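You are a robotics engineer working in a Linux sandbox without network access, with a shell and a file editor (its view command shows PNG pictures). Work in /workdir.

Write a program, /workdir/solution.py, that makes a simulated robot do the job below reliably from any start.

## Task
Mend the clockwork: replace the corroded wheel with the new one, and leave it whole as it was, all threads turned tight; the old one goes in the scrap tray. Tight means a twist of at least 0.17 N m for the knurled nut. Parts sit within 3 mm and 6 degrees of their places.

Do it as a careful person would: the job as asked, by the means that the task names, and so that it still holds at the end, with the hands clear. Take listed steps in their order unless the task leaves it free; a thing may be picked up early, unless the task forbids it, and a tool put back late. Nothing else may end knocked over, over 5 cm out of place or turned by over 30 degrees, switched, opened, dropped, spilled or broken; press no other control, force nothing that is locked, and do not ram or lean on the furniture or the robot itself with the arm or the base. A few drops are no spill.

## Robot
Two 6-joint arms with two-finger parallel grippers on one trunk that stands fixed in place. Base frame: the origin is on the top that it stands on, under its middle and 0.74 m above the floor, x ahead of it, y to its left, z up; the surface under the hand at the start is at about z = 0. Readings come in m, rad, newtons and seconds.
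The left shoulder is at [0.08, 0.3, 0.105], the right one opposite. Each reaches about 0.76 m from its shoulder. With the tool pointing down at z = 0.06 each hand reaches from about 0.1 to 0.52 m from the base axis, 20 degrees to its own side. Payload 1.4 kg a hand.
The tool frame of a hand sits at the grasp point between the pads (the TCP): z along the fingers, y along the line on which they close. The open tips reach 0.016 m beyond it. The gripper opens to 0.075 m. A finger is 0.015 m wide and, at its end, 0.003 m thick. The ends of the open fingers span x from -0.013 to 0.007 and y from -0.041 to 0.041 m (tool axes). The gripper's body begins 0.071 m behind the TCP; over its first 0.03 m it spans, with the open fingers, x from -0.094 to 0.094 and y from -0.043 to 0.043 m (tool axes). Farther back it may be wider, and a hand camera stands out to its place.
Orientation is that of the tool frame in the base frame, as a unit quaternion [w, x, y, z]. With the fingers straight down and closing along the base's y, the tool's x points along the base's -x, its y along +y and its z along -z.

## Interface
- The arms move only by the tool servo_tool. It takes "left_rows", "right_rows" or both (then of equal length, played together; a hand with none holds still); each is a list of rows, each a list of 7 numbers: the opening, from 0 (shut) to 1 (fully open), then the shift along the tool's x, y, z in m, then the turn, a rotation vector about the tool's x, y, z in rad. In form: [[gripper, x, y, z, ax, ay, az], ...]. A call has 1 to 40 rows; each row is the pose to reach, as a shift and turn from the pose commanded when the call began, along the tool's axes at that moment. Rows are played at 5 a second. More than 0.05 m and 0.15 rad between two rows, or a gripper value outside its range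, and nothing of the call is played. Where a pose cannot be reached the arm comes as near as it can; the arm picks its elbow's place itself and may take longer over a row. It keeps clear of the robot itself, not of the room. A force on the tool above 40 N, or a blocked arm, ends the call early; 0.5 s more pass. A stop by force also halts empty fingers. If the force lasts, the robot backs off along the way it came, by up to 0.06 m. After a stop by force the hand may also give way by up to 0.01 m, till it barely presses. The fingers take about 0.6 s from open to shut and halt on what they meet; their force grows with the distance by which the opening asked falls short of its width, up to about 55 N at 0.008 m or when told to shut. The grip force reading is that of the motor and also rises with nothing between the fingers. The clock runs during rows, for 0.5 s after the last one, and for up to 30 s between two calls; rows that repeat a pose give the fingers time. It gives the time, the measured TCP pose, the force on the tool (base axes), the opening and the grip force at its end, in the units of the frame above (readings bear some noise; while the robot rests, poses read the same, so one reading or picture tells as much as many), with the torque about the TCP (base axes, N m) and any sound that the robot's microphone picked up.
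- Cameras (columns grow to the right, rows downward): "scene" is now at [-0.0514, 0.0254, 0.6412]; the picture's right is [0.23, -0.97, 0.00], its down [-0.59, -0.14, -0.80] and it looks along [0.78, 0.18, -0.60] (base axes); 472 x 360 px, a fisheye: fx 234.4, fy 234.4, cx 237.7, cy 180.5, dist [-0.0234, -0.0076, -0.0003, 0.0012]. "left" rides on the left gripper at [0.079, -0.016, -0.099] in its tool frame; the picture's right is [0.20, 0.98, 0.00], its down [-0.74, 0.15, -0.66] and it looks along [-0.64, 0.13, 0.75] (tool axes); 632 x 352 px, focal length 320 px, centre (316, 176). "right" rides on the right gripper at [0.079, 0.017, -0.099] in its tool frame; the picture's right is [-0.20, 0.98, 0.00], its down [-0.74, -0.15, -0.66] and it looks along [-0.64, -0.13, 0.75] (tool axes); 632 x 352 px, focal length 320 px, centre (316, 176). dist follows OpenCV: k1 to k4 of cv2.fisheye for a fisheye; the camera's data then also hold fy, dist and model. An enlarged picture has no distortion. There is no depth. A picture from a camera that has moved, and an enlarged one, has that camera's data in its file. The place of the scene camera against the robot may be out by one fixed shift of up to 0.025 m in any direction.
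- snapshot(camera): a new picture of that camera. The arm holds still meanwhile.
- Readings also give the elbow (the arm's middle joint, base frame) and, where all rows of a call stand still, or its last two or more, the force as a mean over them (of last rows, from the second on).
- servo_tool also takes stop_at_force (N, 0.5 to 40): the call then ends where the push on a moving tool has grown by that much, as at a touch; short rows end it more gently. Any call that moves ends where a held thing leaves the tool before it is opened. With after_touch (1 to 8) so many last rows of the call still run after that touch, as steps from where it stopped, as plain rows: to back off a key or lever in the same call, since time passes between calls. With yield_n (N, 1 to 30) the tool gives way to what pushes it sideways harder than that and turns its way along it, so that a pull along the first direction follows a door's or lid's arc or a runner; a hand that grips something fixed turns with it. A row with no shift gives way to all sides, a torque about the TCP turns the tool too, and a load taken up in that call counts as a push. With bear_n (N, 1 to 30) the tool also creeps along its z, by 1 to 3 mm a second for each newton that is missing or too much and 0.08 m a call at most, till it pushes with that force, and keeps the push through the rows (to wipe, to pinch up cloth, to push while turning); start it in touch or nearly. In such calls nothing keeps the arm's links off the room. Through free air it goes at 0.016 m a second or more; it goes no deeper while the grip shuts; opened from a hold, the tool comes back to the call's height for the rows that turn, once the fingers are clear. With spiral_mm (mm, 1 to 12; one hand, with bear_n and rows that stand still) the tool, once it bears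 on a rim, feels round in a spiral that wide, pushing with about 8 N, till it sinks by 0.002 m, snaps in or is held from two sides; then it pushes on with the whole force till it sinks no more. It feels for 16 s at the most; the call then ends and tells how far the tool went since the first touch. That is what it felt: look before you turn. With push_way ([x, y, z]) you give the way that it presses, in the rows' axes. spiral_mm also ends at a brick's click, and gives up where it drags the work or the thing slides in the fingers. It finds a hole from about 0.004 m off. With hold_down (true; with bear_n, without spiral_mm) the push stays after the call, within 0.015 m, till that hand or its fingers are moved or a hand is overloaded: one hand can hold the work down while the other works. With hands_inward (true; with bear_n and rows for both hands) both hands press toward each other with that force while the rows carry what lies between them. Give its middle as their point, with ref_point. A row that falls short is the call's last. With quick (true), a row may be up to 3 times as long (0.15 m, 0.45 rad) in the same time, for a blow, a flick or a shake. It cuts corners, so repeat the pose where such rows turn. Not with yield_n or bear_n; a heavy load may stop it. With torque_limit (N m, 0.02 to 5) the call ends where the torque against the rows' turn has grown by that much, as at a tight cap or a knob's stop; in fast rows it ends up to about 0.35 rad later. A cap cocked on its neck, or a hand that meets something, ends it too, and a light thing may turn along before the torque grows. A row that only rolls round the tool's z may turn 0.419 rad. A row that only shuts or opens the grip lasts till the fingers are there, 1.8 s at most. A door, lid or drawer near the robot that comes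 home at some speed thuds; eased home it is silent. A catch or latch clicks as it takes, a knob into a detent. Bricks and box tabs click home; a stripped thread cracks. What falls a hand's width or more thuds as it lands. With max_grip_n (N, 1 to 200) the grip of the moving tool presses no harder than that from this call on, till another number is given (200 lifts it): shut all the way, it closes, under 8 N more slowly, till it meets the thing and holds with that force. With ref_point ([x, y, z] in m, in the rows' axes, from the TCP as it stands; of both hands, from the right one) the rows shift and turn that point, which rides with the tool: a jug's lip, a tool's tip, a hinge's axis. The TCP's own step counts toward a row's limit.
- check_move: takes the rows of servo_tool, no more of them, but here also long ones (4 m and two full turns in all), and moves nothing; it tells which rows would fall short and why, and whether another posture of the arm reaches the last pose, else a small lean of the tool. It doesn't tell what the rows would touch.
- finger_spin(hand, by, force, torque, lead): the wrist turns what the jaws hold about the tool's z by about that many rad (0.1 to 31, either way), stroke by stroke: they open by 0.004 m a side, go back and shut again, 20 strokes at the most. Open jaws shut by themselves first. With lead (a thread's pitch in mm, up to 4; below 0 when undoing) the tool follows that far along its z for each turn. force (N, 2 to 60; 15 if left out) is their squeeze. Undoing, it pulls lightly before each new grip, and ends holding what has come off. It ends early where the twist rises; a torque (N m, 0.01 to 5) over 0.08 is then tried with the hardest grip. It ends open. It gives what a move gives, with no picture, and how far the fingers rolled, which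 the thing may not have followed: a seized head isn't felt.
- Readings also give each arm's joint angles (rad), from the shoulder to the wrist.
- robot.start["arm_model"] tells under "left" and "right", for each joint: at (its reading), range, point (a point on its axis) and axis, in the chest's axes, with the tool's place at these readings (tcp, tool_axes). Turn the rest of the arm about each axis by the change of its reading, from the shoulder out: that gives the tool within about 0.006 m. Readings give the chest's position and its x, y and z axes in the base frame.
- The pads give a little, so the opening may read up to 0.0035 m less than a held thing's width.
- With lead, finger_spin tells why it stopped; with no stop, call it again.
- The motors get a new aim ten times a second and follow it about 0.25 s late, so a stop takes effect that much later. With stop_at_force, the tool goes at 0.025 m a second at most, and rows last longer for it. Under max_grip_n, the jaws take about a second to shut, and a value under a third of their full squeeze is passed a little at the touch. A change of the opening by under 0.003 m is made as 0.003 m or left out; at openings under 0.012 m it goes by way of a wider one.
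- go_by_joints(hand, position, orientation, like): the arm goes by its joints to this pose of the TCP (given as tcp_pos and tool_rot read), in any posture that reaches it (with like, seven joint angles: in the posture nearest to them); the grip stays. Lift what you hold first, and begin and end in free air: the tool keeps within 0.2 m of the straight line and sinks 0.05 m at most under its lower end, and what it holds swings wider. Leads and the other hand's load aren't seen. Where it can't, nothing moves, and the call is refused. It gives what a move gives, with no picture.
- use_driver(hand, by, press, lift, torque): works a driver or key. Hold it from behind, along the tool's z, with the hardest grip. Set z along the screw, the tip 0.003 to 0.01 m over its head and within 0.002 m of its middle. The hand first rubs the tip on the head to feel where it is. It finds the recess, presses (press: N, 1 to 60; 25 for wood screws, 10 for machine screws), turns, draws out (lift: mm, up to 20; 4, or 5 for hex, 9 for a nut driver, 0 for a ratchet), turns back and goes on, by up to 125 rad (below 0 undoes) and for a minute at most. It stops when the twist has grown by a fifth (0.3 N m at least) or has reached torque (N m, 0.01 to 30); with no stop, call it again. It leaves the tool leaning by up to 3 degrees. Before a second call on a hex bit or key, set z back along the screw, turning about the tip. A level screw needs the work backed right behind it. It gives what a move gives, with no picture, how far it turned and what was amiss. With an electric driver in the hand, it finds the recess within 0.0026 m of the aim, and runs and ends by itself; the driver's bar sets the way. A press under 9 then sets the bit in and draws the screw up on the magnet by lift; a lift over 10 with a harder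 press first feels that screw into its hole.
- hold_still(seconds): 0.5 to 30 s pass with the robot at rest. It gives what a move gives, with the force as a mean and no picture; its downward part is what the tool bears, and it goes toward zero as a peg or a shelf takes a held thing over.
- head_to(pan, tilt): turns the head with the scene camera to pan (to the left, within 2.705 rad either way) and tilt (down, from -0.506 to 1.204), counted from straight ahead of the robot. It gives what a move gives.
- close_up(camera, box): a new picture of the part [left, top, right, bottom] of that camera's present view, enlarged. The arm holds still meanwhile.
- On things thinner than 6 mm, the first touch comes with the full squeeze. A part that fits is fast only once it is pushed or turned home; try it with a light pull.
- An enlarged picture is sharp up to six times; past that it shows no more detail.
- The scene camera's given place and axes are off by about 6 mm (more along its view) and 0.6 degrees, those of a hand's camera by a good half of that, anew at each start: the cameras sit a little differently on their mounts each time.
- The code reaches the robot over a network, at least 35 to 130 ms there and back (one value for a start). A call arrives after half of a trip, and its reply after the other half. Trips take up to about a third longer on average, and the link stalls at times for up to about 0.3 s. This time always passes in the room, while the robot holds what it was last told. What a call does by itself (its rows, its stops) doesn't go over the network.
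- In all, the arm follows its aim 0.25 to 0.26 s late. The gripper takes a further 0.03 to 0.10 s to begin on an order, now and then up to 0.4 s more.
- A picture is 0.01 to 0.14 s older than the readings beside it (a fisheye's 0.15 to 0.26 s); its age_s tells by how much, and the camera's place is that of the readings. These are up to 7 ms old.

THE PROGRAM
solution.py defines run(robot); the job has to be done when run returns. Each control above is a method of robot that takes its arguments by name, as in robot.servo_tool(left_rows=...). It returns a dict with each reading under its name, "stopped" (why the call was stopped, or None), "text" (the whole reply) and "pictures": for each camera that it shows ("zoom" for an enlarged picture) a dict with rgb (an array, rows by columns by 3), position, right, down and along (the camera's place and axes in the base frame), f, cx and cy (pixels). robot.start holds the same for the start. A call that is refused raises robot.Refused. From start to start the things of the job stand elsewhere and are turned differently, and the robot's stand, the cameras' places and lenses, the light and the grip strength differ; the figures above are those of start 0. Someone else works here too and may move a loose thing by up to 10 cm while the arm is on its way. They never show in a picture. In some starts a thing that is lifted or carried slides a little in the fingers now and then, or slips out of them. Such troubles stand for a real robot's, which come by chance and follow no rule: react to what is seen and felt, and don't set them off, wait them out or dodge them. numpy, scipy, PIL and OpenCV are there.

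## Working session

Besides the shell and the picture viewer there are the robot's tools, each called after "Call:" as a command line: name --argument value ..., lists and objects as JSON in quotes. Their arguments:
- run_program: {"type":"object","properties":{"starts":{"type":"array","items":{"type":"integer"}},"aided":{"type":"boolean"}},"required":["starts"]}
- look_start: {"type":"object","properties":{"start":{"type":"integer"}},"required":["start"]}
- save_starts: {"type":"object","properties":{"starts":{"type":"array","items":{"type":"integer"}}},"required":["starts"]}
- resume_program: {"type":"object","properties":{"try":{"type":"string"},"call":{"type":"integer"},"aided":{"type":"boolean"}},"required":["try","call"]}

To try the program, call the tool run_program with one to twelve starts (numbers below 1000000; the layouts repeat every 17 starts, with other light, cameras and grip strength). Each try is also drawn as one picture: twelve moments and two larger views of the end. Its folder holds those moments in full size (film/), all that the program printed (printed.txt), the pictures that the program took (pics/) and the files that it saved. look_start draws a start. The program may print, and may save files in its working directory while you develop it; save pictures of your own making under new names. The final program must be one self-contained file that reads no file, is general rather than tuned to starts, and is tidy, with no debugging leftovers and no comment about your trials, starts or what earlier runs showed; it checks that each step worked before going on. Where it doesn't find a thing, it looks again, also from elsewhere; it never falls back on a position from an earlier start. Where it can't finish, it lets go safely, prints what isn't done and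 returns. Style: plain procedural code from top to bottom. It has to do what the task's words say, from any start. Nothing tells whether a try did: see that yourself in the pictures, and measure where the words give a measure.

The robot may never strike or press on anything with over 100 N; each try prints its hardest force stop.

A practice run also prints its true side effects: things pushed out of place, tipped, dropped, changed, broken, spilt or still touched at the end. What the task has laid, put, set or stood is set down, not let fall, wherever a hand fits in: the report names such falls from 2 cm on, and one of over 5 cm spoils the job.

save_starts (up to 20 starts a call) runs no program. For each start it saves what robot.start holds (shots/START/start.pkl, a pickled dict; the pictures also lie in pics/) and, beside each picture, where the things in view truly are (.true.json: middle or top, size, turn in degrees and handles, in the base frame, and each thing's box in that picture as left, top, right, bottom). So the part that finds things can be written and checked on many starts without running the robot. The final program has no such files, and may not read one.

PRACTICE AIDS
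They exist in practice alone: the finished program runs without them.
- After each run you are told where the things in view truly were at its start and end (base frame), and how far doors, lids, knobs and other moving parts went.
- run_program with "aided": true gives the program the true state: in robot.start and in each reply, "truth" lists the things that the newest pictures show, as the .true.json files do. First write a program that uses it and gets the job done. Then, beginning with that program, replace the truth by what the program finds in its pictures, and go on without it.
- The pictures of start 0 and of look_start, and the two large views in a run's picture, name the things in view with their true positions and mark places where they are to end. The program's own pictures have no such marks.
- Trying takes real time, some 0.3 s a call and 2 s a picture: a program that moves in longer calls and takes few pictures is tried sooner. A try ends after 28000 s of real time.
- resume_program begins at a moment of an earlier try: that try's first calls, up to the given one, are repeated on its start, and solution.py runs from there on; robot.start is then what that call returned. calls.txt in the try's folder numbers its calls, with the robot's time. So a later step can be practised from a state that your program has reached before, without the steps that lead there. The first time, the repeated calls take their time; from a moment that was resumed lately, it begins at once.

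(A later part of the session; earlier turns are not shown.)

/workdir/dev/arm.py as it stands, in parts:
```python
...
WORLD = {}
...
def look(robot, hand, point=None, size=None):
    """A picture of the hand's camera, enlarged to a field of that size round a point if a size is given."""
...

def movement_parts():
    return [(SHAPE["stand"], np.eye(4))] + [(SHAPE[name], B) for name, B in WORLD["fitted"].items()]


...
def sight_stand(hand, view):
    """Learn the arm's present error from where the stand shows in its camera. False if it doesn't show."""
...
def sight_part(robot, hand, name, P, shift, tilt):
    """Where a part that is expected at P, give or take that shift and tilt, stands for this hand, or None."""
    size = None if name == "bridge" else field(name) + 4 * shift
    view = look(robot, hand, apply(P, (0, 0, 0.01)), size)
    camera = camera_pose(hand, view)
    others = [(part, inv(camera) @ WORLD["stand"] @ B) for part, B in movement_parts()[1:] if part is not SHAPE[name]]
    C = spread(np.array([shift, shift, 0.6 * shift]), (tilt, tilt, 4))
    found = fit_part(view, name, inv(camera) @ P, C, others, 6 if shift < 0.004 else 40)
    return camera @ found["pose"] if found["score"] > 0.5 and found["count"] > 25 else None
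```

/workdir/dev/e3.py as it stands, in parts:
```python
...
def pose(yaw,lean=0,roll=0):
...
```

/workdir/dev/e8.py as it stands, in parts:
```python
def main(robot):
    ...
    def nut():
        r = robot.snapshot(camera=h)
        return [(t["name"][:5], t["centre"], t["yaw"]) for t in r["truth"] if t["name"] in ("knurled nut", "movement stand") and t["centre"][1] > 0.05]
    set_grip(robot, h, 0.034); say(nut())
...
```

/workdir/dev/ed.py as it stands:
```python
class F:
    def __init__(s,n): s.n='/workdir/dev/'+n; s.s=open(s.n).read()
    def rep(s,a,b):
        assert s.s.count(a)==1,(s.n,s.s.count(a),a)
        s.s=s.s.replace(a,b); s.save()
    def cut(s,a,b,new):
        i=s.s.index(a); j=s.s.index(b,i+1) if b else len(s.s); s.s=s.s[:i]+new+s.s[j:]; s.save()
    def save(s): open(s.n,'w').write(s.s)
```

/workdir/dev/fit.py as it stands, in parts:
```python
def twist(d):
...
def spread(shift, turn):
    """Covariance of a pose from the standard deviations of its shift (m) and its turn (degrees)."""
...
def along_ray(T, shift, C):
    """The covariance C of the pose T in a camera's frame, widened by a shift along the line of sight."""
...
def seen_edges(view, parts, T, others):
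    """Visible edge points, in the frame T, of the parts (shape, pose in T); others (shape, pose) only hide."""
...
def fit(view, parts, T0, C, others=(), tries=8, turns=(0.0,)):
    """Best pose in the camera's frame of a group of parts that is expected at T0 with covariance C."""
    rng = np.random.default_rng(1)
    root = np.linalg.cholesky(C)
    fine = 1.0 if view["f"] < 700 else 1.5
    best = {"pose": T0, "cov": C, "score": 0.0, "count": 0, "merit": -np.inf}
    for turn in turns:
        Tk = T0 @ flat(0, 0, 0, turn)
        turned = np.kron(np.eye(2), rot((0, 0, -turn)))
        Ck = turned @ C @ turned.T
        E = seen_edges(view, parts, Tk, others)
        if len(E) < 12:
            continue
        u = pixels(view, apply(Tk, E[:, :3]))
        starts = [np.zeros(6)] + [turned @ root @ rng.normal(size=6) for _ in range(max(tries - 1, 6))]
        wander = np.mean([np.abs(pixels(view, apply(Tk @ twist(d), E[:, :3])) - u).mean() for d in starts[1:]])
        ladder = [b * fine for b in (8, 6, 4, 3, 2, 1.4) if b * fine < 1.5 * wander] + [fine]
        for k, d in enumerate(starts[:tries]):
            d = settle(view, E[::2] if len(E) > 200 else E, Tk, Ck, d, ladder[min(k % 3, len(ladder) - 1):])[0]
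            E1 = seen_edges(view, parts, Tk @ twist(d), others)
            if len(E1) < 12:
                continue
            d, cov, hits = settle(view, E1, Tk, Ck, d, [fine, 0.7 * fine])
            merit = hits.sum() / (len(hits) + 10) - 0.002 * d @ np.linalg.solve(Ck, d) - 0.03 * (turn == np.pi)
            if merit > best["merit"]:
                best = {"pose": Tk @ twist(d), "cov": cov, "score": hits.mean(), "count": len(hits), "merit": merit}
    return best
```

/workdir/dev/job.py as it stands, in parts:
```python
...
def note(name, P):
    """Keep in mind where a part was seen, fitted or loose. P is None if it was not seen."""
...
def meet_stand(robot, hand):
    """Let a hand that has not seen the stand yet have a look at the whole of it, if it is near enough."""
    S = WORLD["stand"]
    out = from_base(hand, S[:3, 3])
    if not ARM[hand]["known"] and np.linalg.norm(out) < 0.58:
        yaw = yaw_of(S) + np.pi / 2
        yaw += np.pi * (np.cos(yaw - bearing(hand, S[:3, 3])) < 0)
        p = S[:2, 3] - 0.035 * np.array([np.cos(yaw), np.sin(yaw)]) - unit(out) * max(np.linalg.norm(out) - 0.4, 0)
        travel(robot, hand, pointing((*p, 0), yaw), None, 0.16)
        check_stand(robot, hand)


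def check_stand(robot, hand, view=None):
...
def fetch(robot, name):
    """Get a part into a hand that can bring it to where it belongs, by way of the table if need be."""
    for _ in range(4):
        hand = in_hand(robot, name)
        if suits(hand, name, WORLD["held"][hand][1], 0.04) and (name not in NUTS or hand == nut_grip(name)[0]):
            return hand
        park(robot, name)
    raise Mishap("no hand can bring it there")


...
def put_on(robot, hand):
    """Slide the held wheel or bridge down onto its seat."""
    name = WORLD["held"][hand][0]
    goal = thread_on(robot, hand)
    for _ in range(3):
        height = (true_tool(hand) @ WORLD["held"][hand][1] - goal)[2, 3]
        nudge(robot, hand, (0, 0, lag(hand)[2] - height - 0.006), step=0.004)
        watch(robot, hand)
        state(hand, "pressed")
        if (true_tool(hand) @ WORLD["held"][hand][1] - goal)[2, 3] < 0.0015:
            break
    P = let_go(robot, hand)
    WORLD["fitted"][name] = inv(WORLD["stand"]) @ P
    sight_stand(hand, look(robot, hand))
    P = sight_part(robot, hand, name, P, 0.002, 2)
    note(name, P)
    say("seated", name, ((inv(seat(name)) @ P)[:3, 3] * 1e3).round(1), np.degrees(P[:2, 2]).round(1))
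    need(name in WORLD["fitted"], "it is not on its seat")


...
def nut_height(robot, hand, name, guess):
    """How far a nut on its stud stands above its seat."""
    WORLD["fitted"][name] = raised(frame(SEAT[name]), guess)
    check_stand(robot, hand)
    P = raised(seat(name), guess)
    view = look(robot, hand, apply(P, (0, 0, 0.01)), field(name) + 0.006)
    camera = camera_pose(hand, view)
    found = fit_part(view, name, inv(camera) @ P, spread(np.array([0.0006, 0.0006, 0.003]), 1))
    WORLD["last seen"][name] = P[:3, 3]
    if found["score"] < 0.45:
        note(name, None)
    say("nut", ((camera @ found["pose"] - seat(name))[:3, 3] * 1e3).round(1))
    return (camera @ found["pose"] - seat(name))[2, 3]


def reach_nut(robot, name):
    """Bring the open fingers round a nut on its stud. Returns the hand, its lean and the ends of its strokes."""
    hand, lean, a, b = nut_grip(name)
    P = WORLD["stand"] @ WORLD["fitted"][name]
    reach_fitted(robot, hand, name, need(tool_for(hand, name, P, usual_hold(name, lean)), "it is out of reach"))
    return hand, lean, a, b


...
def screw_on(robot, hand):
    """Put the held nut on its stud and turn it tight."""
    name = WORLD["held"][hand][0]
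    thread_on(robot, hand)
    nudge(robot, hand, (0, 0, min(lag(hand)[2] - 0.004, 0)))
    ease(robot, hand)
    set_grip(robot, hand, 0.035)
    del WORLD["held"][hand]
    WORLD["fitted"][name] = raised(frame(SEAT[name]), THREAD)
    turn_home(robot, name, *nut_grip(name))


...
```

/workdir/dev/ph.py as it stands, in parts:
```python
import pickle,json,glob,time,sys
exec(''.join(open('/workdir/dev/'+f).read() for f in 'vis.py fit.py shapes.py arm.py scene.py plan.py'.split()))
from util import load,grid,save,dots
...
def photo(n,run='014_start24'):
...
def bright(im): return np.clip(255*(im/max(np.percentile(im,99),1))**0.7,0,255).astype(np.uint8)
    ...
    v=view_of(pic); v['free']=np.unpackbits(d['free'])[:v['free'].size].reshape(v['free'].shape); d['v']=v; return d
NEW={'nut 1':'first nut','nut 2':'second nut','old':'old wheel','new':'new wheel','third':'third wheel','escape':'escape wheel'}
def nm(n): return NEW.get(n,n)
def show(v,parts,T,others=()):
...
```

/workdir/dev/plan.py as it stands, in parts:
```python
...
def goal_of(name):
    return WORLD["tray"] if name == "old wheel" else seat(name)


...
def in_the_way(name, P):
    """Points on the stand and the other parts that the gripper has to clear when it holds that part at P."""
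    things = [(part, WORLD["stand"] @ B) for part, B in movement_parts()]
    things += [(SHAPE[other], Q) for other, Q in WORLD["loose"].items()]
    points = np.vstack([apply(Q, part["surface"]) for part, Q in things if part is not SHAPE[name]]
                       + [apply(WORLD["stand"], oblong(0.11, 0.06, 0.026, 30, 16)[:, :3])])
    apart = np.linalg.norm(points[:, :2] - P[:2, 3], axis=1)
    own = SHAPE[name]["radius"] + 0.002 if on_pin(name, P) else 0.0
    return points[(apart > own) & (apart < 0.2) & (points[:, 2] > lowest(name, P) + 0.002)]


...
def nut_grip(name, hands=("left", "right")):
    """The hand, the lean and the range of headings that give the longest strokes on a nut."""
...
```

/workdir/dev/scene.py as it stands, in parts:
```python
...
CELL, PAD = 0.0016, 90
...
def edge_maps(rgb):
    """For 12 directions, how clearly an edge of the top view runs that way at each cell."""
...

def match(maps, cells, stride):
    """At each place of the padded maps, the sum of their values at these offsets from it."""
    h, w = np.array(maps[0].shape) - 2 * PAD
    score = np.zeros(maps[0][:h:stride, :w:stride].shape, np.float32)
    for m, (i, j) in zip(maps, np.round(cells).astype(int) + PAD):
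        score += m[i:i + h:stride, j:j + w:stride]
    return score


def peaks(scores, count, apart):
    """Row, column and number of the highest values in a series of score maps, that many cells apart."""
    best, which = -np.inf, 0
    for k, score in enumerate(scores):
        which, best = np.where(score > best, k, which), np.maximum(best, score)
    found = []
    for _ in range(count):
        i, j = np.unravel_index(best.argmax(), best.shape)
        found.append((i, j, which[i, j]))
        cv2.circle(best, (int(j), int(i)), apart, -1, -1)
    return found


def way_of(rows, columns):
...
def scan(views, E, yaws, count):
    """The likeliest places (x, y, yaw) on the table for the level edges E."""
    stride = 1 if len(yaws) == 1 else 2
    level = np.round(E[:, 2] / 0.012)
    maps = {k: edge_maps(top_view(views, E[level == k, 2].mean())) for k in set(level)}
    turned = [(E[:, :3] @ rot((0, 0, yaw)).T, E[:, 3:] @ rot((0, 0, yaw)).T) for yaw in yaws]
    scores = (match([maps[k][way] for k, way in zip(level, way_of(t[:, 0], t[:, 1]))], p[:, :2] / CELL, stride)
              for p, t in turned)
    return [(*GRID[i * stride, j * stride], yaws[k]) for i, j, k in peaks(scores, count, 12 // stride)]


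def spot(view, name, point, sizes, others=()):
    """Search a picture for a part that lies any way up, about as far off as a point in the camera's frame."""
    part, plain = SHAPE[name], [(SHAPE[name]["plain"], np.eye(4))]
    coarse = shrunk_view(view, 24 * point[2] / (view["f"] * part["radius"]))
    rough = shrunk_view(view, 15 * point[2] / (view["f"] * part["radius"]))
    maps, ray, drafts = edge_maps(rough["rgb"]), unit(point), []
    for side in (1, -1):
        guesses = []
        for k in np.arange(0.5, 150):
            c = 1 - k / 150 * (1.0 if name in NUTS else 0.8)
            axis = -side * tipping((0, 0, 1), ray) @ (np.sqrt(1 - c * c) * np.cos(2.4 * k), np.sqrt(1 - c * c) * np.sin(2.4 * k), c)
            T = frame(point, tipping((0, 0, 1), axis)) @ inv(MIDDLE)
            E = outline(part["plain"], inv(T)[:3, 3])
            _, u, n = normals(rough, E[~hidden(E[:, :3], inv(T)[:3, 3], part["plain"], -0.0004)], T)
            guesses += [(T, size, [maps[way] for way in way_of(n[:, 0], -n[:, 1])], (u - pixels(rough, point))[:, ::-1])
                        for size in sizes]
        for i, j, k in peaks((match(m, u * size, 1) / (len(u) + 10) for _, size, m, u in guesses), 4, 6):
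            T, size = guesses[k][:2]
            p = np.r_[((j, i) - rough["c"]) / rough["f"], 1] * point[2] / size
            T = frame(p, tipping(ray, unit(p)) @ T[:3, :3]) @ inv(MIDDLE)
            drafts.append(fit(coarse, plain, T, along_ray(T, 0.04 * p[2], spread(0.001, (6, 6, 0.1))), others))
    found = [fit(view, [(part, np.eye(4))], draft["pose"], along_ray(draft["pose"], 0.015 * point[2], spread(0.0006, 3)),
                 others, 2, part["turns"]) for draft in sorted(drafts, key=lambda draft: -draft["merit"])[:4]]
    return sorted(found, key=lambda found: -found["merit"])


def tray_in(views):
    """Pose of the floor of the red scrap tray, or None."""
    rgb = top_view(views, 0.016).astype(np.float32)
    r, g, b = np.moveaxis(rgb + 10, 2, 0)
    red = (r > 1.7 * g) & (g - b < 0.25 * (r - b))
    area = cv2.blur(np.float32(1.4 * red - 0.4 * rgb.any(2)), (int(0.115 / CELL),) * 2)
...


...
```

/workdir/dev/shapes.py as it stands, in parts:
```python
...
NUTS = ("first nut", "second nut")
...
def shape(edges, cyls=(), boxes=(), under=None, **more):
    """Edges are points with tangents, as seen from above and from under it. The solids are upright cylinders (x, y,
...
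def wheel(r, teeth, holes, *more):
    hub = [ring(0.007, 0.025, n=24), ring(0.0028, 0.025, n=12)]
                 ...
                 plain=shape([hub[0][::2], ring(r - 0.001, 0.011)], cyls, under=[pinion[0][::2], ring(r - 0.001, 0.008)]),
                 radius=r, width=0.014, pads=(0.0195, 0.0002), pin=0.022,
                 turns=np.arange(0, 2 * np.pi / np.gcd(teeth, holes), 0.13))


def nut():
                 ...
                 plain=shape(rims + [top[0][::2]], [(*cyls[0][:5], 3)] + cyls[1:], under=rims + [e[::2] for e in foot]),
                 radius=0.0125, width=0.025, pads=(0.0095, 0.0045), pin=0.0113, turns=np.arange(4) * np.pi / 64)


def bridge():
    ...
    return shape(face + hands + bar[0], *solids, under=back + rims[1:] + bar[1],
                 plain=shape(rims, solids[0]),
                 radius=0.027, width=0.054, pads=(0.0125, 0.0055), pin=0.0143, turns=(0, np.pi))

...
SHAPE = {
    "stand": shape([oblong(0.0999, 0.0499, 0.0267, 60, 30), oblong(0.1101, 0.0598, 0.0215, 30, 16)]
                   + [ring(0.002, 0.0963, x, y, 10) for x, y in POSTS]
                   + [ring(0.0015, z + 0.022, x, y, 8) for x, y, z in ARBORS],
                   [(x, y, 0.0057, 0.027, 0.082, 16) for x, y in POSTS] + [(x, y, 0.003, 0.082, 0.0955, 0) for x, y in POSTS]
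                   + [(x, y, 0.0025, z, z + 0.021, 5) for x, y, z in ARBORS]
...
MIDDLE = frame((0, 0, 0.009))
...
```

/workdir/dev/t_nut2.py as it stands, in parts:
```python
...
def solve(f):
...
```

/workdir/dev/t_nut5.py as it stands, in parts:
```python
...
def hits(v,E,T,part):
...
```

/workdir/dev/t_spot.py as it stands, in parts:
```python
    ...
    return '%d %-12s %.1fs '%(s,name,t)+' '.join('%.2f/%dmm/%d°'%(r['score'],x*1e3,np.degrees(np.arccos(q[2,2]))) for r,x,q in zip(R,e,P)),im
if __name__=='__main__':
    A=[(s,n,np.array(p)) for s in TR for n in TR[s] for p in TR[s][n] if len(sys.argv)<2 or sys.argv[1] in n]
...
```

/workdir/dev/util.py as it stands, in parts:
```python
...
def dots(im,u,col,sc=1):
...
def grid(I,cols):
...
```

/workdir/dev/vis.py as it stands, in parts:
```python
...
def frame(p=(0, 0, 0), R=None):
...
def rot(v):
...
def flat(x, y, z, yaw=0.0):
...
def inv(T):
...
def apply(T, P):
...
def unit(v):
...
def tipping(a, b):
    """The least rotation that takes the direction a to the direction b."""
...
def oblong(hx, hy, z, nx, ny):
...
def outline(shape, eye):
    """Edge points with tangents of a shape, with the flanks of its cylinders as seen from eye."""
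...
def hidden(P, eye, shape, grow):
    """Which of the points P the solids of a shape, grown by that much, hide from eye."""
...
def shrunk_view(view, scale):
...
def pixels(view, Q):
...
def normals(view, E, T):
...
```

```bash
cd /workdir/dev; python3 - <<'E'
from ed import F
f=F('arm.py')
f.rep('''    return [(SHAPE["stand"], np.eye(4))] + [(SHAPE[name], B) for name, B in WORLD["fitted"].items()]
''','''    return [(SHAPE["stand"], np.eye(4))] + [(SHAPE[name]["plain"] if name in NUTS else SHAPE[name], B)
                                            for name, B in WORLD["fitted"].items() if name != but]
''')
f.rep('def movement_parts():','def movement_parts(but=None):')
f.rep('''for part, B in movement_parts()[1:] if part is not SHAPE[name]]''','''for part, B in movement_parts(name)[1:]]''')
f=F('plan.py')
f.rep('''for part, B in movement_parts()]
    things += [(SHAPE[other], Q) for other, Q in WORLD["loose"].items()]
    points = np.vstack([apply(Q, part["surface"]) for part, Q in things if part is not SHAPE[name]]''','''for part, B in movement_parts(name)]
    things += [(SHAPE[other], Q) for other, Q in WORLD["loose"].items() if other != name]
    points = np.vstack([apply(Q, part["surface"]) for part, Q in things]''')
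f=F('job.py')
f.rep('''guess)
    check_stand(robot, hand)
    P = raised''','''guess)
    sight_stand(hand, look(robot, hand))
    P = raised''')
f.rep('''    if found["score"] < 0.45:
        note(name, None)''','''    if found["score"] < 0.25:
        note(name, None)''')
f.rep('''    hand, lean, a, b = nut_grip(name)
''','''    hand, lean, _, _ = nut_grip(name)
''')
f.rep("    return hand, lean, a, b\n","    return nut_grip(name, [hand])\n")
f.rep("*nut_grip(name))","*nut_grip(name, [hand]))")
f.rep(''' and (name not in NUTS or hand == nut_grip(name)[0]):''',':')
E
cat > t_set.py <<'E'
from ph import *
NAME={'knurled nut':'first nut','dial bridge':'bridge','corroded wheel':'old wheel'}
def dataset():
    D=[]
    for f in sorted(glob.glob('/workdir/runs/022_start*/p0*.pkl')):
        n=int(f[-7:-4]); run=f.split('/')[3]
        if n%2: D.append((run,n))
    return D
if __name__=='__main__':
    I=[]
    for run,n in dataset():
        d=photo(n+1,run); im=cv2.resize(bright(d['v']['rgb'])[:,110:522],None,fx=.4,fy=.4,interpolation=cv2.INTER_AREA)
        cv2.putText(im,'%s/%d %s t%d'%(run[-2:],n,d['tag'][:6],d['true']['tilt']),(2,12),0,.42,(255,255,0),1); I.append(im)
    save('m',grid(I,8)); print(len(I))
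E
python3 t_set.py
```

```text
48
```

View /workdir/pics/m.png

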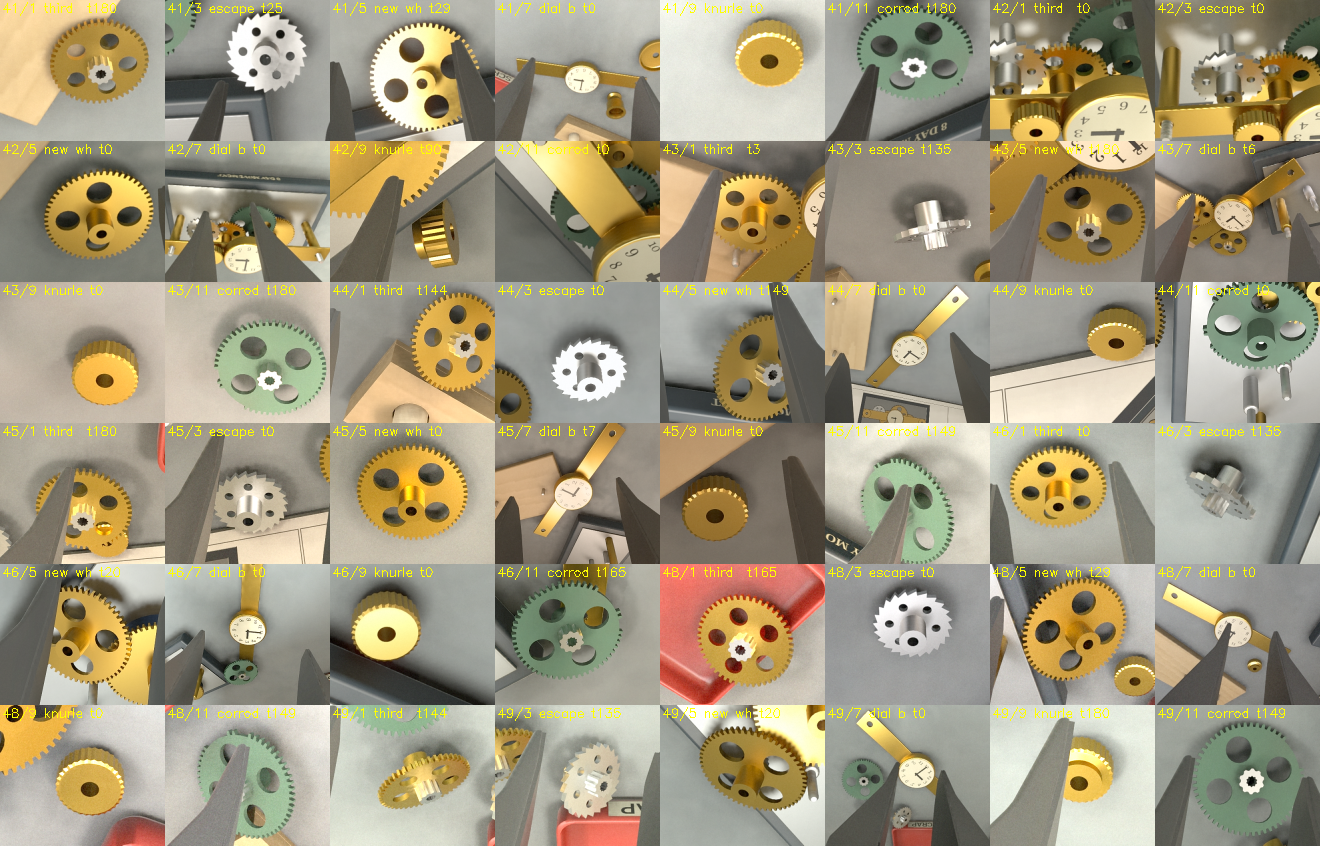

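```bash
cd /workdir/dev; python3 - <<'E'
from ed import F
f=F('scene.py')
f.cut('def spot(','def tray_in','''def drafts(view, name, point, up, sizes, others):
    """Rough fits of a part that lies either way up along up, about as far off as point (both in the camera's frame)."""
    plain, (cone, count, spins, radius) = SHAPE[name]["plain"], SHAPE[name]["search"]
    rough, coarse = (shrunk_view(view, k * radius * point[2] / (view["f"] * SHAPE[name]["radius"])) for k in (1, 1.7))
    maps, found = edge_maps(rough["rgb"]), []
    for side in (1, -1):
        guesses = []
        for k, spin in product(np.arange(0.5, count), np.arange(spins) * np.pi / spins):
            tilt = np.arccos(1 - k / count * (1 - np.cos(cone))) * np.array([np.cos(2.4 * k), np.sin(2.4 * k), 0])
            T = frame(point, tipping((0, 0, 1), side * up) @ rot(tilt)) @ flat(0, 0, 0, spin) @ inv(MIDDLE)
            E = outline(plain, inv(T)[:3, 3])
            _, u, n = normals(rough, E[~hidden(E[:, :3], inv(T)[:3, 3], plain, -0.0004)], T)
            ways = way_of(n[:, 0], -n[:, 1])
            weights = np.bincount(ways // 2)[ways // 2] ** -0.5
            guesses += [(T, size, ways, (u - pixels(rough, point))[:, ::-1], weights / (weights.sum() + 3)) for size in sizes]
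        scores = (match([maps[way] for way in ways], u * size, 1, weights) for _, size, ways, u, weights in guesses)
        for i, j, k in peaks(scores, 4, radius // 2):
            T, size = guesses[k][:2]
            p = np.r_[((j, i) - rough["c"]) / rough["f"], 1] * point[2] / size
            T = frame(p, tipping(unit(point), unit(p)) @ T[:3, :3]) @ inv(MIDDLE)
            C = along_ray(T, 0.04 * p[2], spread(0.001, (6, 6, 0.1 + 3 * (spins > 1))))
            found.append(fit(coarse, [(plain, np.eye(4))], T, C, others))
    return sorted(found, key=lambda found: -found["even"])


def detailed(view, name, draft, others):
    """The fit of a part's whole shape, however it is turned about its axis, near a rough pose."""
    C = along_ray(draft, 0.015 * draft[2, 3], spread(0.0006, 3))
    return fit(view, [(SHAPE[name], np.eye(4))], draft, C, others, 2 + 8 // len(SHAPE[name]["turns"]), SHAPE[name]["turns"])


''')
f.cut('def match(','def peaks','''def match(maps, cells, stride, weights):
    """At each place of the padded maps, the weighted sum of their values at these offsets from it."""
    h, w = np.array(maps[0].shape) - 2 * PAD
    score = np.zeros(maps[0][:h:stride, :w:stride].shape, np.float32)
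    for m, (i, j), weight in zip(maps, np.clip(np.round(cells).astype(int) + PAD, 0, 2 * PAD), np.float32(weights)):
        score += weight * m[i:i + h:stride, j:j + w:stride]
    return score


''')
f.rep("p[:, :2] / CELL, stride)","p[:, :2] / CELL, stride, np.ones(len(E)))")
f=F('fit.py')
f.rep('''"score": 0.0, "count": 0,''','''"score": 0.0, "even": 0.0, "count": 0,''')
f.rep('''                best = {"pose": Tk @ twist(d), "cov": cov, "score": hits.mean(), "count": len(hits), "merit": merit}''',
'''                n = normals(view, E1, Tk @ twist(d))[2]
                even = np.linalg.eigvals(np.linalg.solve(n.T @ n + 2 * np.eye(2), n.T * hits @ n)).real.min()
                best = {"pose": Tk @ twist(d), "cov": cov, "score": hits.mean(), "even": even, "count": len(hits), "merit": merit}''')
f=F('shapes.py')
f.rep("radius=r, width=0.014,","search=(1.1, 130, 1, 15), radius=r, width=0.014,")
f.rep("radius=0.0125, width","search=(1.65, 170, 1, 13), radius=0.0125, width")
f.rep('''plain=shape(rims, solids[0]),
                 radius''','''plain=shape([rims[1][::2], oblong(0.0999, 0.0119, 0.0015, 20, 4)], *solids[:1], under=[rims[0][::2], oblong(0.0999, 0.0119, 0.0015, 20, 4)]),
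                 search=(0.8, 22, 36, 8), radius''')
E
cat > t_spot.py <<'E'
from t_set import *
from multiprocessing import Pool
SIZES=(0.93,1.04,1.17,1.32,1.5)
def err(d,T):
    P=d['camera']@T; c=apply(P,(0,0,{'bridge':.008,'first nut':.0065}.get(d['name'],.0125))); return np.linalg.norm(c-d['true']['centre']),np.degrees(np.arccos(P[2,2]))
def one(a):
    run,n=a; d=photo(n,run); d2=photo(n+1,run); name=d['name']=d2['name']=NAME.get(d['tag'],d['tag']); t=time.time()
    WORLD.update(d['WORLD']); ci=inv(d['camera']); others=[(p,ci@WORLD['stand']@B) for p,B in movement_parts(name)[1:]]
    R=drafts(d['v'],name,apply(ci,d['point']),ci[:3,2],SIZES,others); t1=time.time()-t
    e=[err(d,r['pose']) for r in R]; k=next((i for i in range(len(R)) if e[i][0]<0.035),None)
    s='%s/%-2d %-6s t%-3d rank %s e%.2f | '%(run[-2:],n,name[:6],d['true']['tilt'],k,R[k or 0]['even'])
    ci=inv(d2['camera']); p=apply(ci@d['camera']@R[k]['pose'],MIDDLE[:3,3]) if k is not None else apply(ci,d['true']['centre'])
    R=drafts(d2['v'],name,p,ci[:3,2],(0.93,1,1.07),others); R=sorted([detailed(d2['v'],name,r['pose'],others) for r in R[:4]],key=lambda r:-r['even'])
    s+=' '.join('%.2f,%.2f/%dmm/%d°'%(r['score'],r['even'],err(d2,r['pose'])[0]*1e3,err(d2,r['pose'])[1]) for r in R[:2])+' %.0f+%.0fs'%(t1,time.time()-t-t1)
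    if abs(err(d2,R[0]['pose'])[1]-d['true']['tilt'])>8 or err(d2,R[0]['pose'])[0]>.035: s+=' BAD'
    im=cv2.resize(show(d2['v'],[(SHAPE[name],np.eye(4))],R[0]['pose'],others)[:,110:522],None,fx=.4,fy=.4,interpolation=cv2.INTER_AREA)
    cv2.putText(im,'%s/%d %.2f'%(run[-2:],n,R[0]['even']),(2,12),0,.42,(255,255,0),1)
    return s,im
if __name__=='__main__':
    A=[a for a in dataset() if len(sys.argv)<2 or any(x=='%s/%d'%(a[0][-2:],a[1]) or x in photo(a[1],a[0])['tag'] for x in sys.argv[1:])]
    A.sort(key=lambda a:a[1])
    R=Pool(2).map(one,A,1)
    for r in R: print(r[0])
    save('m',grid([r[1] for r in R],8))
E
export OMP_NUM_THREADS=1 OPENBLAS_NUM_THREADS=1; time python3 t_spot.py
```

```text
41/1  third  t180 rank 0 e0.82 | 0.50,0.43/10mm/178° 0.30,0.28/18mm/3° 1+2s
42/1  third  t0   rank None e0.17 | 0.60,0.22/51mm/139° 0.56,0.15/21mm/135° 1+2s BAD
43/1  third  t3   rank None e0.70 | 0.85,0.80/7mm/2° 0.29,0.26/64mm/112° 1+2s
44/1  third  t144 rank 0 e0.77 | 0.88,0.85/23mm/144° 0.27,0.22/28mm/33° 1+2s
45/1  third  t180 rank None e0.43 | 0.21,0.20/47mm/119° 0.20,0.18/12mm/22° 1+2s BAD
46/1  third  t0   rank 0 e0.62 | 0.23,0.18/9mm/169° 0.21,0.17/10mm/8° 1+2s BAD
48/1  third  t165 rank 0 e0.72 | 0.81,0.79/3mm/165° 0.54,0.47/6mm/14° 1+2s
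49/1  third  t144 rank 0 e0.62 | 0.24,0.19/11mm/37° 0.20,0.18/4mm/149° 1+2s BAD
41/3  escape t25  rank 3 e0.29 | 0.32,0.30/14mm/164° 0.21,0.18/43mm/22° 1+1s BAD
42/3  escape t0   rank None e0.09 | 0.71,0.22/30mm/138° 0.14,0.10/22mm/36° 1+1s BAD
43/3  escape t135 rank 0 e0.46 | 0.24,0.22/13mm/168° 0.21,0.18/23mm/13° 2+1s BAD
44/3  escape t0   rank 0 e0.62 | 0.86,0.83/17mm/0° 0.31,0.29/17mm/179° 1+1s
45/3  escape t0   rank 0 e0.45 | 0.32,0.27/19mm/177° 0.23,0.20/26mm/55° 1+1s BAD
46/3  escape t135 rank None e0.60 | 0.71,0.63/8mm/134° 0.19,0.17/29mm/56° 1+1s
48/3  escape t0   rank 0 e0.56 | 0.92,0.88/4mm/0° 0.34,0.33/8mm/179° 1+1s
49/3  escape t135 rank 0 e0.49 | 0.73,0.67/7mm/135° 0.30,0.25/10mm/43° 1+1s
41/5  new wh t29  rank 0 e0.61 | 0.36,0.35/13mm/147° 0.25,0.21/75mm/62° 1+1s BAD
42/5  new wh t0   rank 0 e0.60 | 0.22,0.18/8mm/58° 0.20,0.16/8mm/169° 1+1s BAD
43/5  new wh t180 rank 0 e0.67 | 0.82,0.79/8mm/179° 0.31,0.23/63mm/155° 1+1s
44/5  new wh t149 rank 0 e0.54 | 0.73,0.68/15mm/148° 0.25,0.19/19mm/29° 1+1s
45/5  new wh t0   rank 0 e0.62 | 0.46,0.45/7mm/178° 0.21,0.17/9mm/15° 1+1s BAD
46/5  new wh t20  rank None e0.33 | 0.24,0.21/26mm/164° 0.16,0.14/12mm/17° 1+1s BAD
48/5  new wh t29  rank 0 e0.74 | 0.91,0.89/3mm/29° 0.40,0.38/5mm/150° 1+1s
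49/5  new wh t20  rank 0 e0.54 | 0.81,0.75/5mm/20° 0.39,0.36/9mm/159° 1+1s
41/7  bridge t0   rank 0 e0.71 | 0.59,0.46/23mm/3° 0.25,0.23/47mm/143° 5+3s
42/7  bridge t0   rank None e0.25 | 0.31,0.08/108mm/111° 0.29,0.07/109mm/117° 5+2s BAD
43/7  bridge t6   rank 0 e0.42 | 0.28,0.22/21mm/22° 0.22,0.19/27mm/164° 5+2s BAD
44/7  bridge t0   rank 0 e0.60 | 0.83,0.77/14mm/1° 0.42,0.37/16mm/146° 5+3s
45/7  bridge t7   rank 0 e0.67 | 0.87,0.81/14mm/6° 0.24,0.23/19mm/168° 5+2s
46/7  bridge t0   rank 0 e0.62 | 0.72,0.67/13mm/0° 0.37,0.31/33mm/161° 5+3s
48/7  bridge t0   rank 0 e0.51 | 0.86,0.79/3mm/2° 0.50,0.37/10mm/174° 5+3s
49/7  bridge t0   rank 0 e0.55 | 0.91,0.83/7mm/2° 0.48,0.41/10mm/147° 5+3s
41/9  first  t0   rank 0 e0.60 | 0.72,0.61/14mm/0° 0.26,0.22/20mm/162° 2+1s
42/9  first  t90  rank None e0.38 | 0.18,0.04/36mm/68° 0.26,0.03/23mm/63° 2+1s BAD
43/9  first  t0   rank 0 e0.75 | 0.83,0.75/11mm/0° 0.27,0.25/17mm/80° 2+1s
44/9  first  t0   rank 0 e0.75 | 0.27,0.25/26mm/45° 0.31,0.22/31mm/161° 2+1s BAD
45/9  first  t0   rank 0 e0.68 | 0.32,0.24/36mm/8° 0.29,0.21/16mm/165° 2+1s BAD
46/9  first  t0   rank 1 e0.45 | 0.26,0.23/29mm/15° 0.23,0.20/50mm/148° 2+1s BAD
48/9  first  t0   rank 0 e0.68 | 0.80,0.68/4mm/0° 0.29,0.26/9mm/75° 2+1s
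49/9  first  t180 rank 0 e0.68 | 0.37,0.29/4mm/143° 0.27,0.20/6mm/38° 2+1s BAD
41/11 old wh t180 rank 0 e0.36 | 0.77,0.69/10mm/179° 0.18,0.16/25mm/153° 1+1s
42/11 old wh t0   rank None e0.31 | 0.25,0.11/29mm/118° 0.15,0.11/38mm/30° 1+1s BAD
43/11 old wh t180 rank 0 e0.54 | 0.15,0.15/24mm/120° 0.14,0.13/32mm/61° 1+1s BAD
44/11 old wh t0   rank 0 e0.59 | 0.82,0.78/17mm/0° 0.39,0.36/19mm/178° 1+1s
45/11 old wh t149 rank 1 e0.01 | 0.17,0.14/8mm/44° 0.29,0.13/28mm/128° 1+1s BAD
46/11 old wh t165 rank 0 e0.65 | 0.76,0.70/7mm/165° 0.25,0.21/25mm/19° 1+1s
48/11 old wh t149 rank 2 e0.36 | 0.19,0.17/9mm/118° 0.17,0.15/33mm/108° 1+1s BAD
49/11 old wh t149 rank 0 e0.64 | 0.68,0.61/7mm/150° 0.33,0.30/8mm/25° 1+1s
real	1m16.588s
user	2m30.075s
sys	0m0.326s
```

View /workdir/pics/m.png

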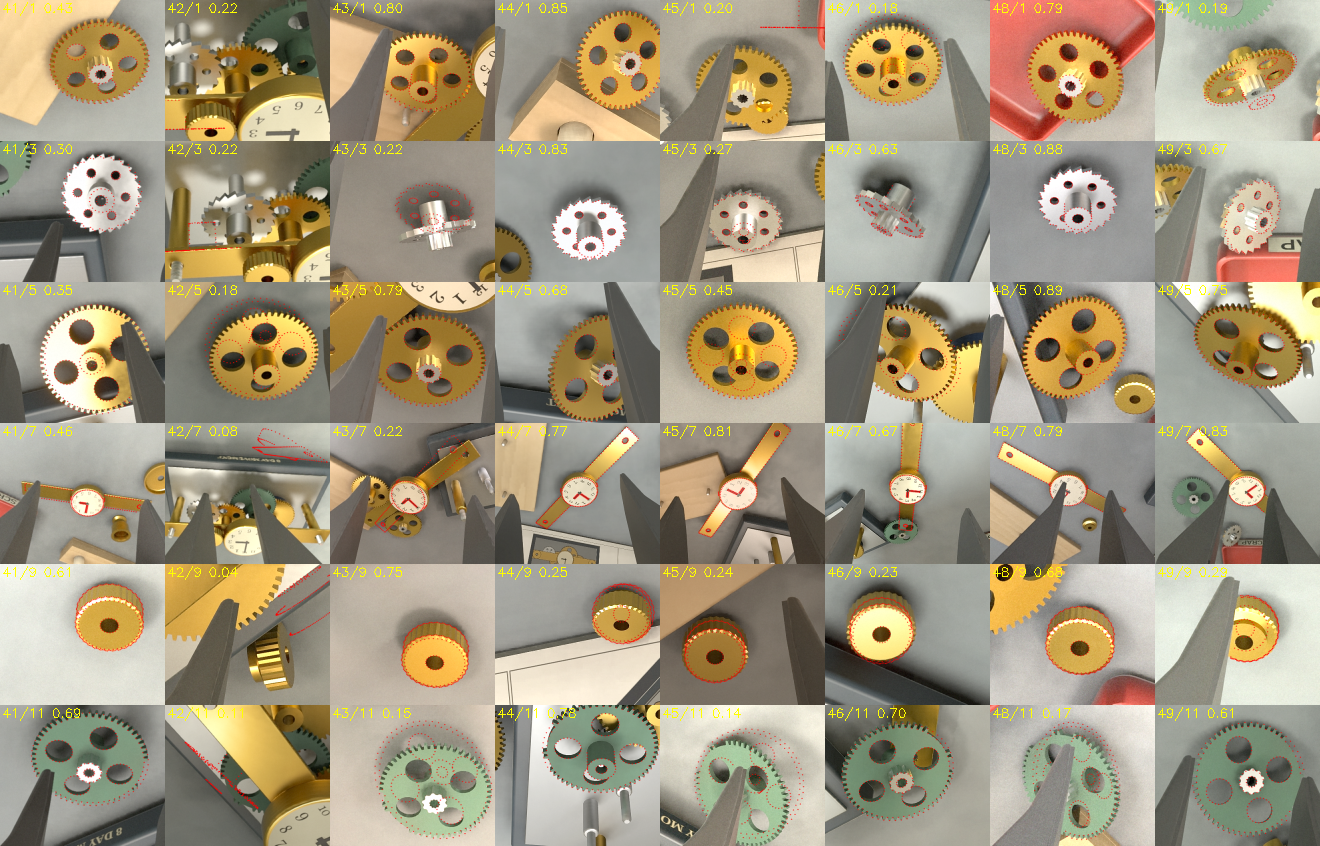

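```bash
cd /workdir/dev; cat > t_d.py <<'E'
from t_spot import *
I=[]
for x in sys.argv[1:]:
    run,n='022_start'+x[:2],int(x[3:]); d=photo(n,run); d2=photo(n+1,run); name=d['name']=d2['name']=NAME.get(d['tag'],d['tag'])
    WORLD.update(d['WORLD']); ci=inv(d['camera'])
    R=drafts(d['v'],name,apply(ci,d['point']),ci[:3,2],SIZES,())
    f=lambda d,R:' '.join('%.2f/%d/%d°/z%d'%(r['even'],err(d,r['pose'])[0]*1e3,err(d,r['pose'])[1],r['pose'][2,3]*1e3) for r in R)
    print(x,d['true']['tilt'],'1:',f(d,R[:4]))
    ci=inv(d2['camera']); p=apply(ci@d['camera']@R[0]['pose'],MIDDLE[:3,3])
    R=drafts(d2['v'],name,p,ci[:3,2],(0.93,1,1.07),()); print('    2:',f(d2,R[:6]))
    c=shrunk_view(d2['v'],1.7*SHAPE[name]['search'][3]*p[2]/(d2['v']['f']*SHAPE[name]['radius']))
    for r in R[:3]:
        im=cv2.resize(bright(c['rgb']),None,fx=4,fy=4,interpolation=cv2.INTER_NEAREST); E=seen_edges(c,[(SHAPE[name]['plain'],np.eye(4))],r['pose'],()); dots(im,pixels(c,apply(r['pose'],E[:,:3])),(255,0,0),4); I.append(im)
save('m',grid(I,3))
E
export OMP_NUM_THREADS=1 OPENBLAS_NUM_THREADS=1; python3 t_d.py 42/5 45/5 43/11 44/9
```

```text
42/5 0 1: 0.60/7/173°/z261 0.43/7/58°/z281 0.40/89/160°/z173 0.35/42/143°/z221
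    2: 0.49/10/171°/z251 0.44/7/57°/z281 0.23/31/48°/z303 0.22/29/121°/z279 0.01/47/118°/z295 0.01/44/70°/z286
45/5 0 1: 0.62/3/3°/z270 0.54/3/171°/z254 0.30/78/152°/z176 0.26/91/23°/z179
    2: 0.74/1/176°/z255 0.52/4/17°/z278 0.37/36/123°/z286 0.30/33/34°/z301 0.20/29/30°/z295 0.18/22/130°/z274
43/11 180 1: 0.54/27/121°/z230 0.49/26/5°/z254 0.36/24/159°/z267 0.29/37/33°/z314
    2: 0.53/26/120°/z231 0.37/34/60°/z245 0.33/14/59°/z254 0.30/43/143°/z219 0.28/27/32°/z246 0.24/7/130°/z251
44/9 0 1: 0.75/24/1°/z328 0.49/28/157°/z312 0.18/78/74°/z327 0.06/67/139°/z362
    2: 0.51/31/159°/z307 0.41/27/42°/z327 0.32/52/134°/z360 0.22/48/46°/z388 0.07/53/135°/z357 0.04/31/121°/z332
```

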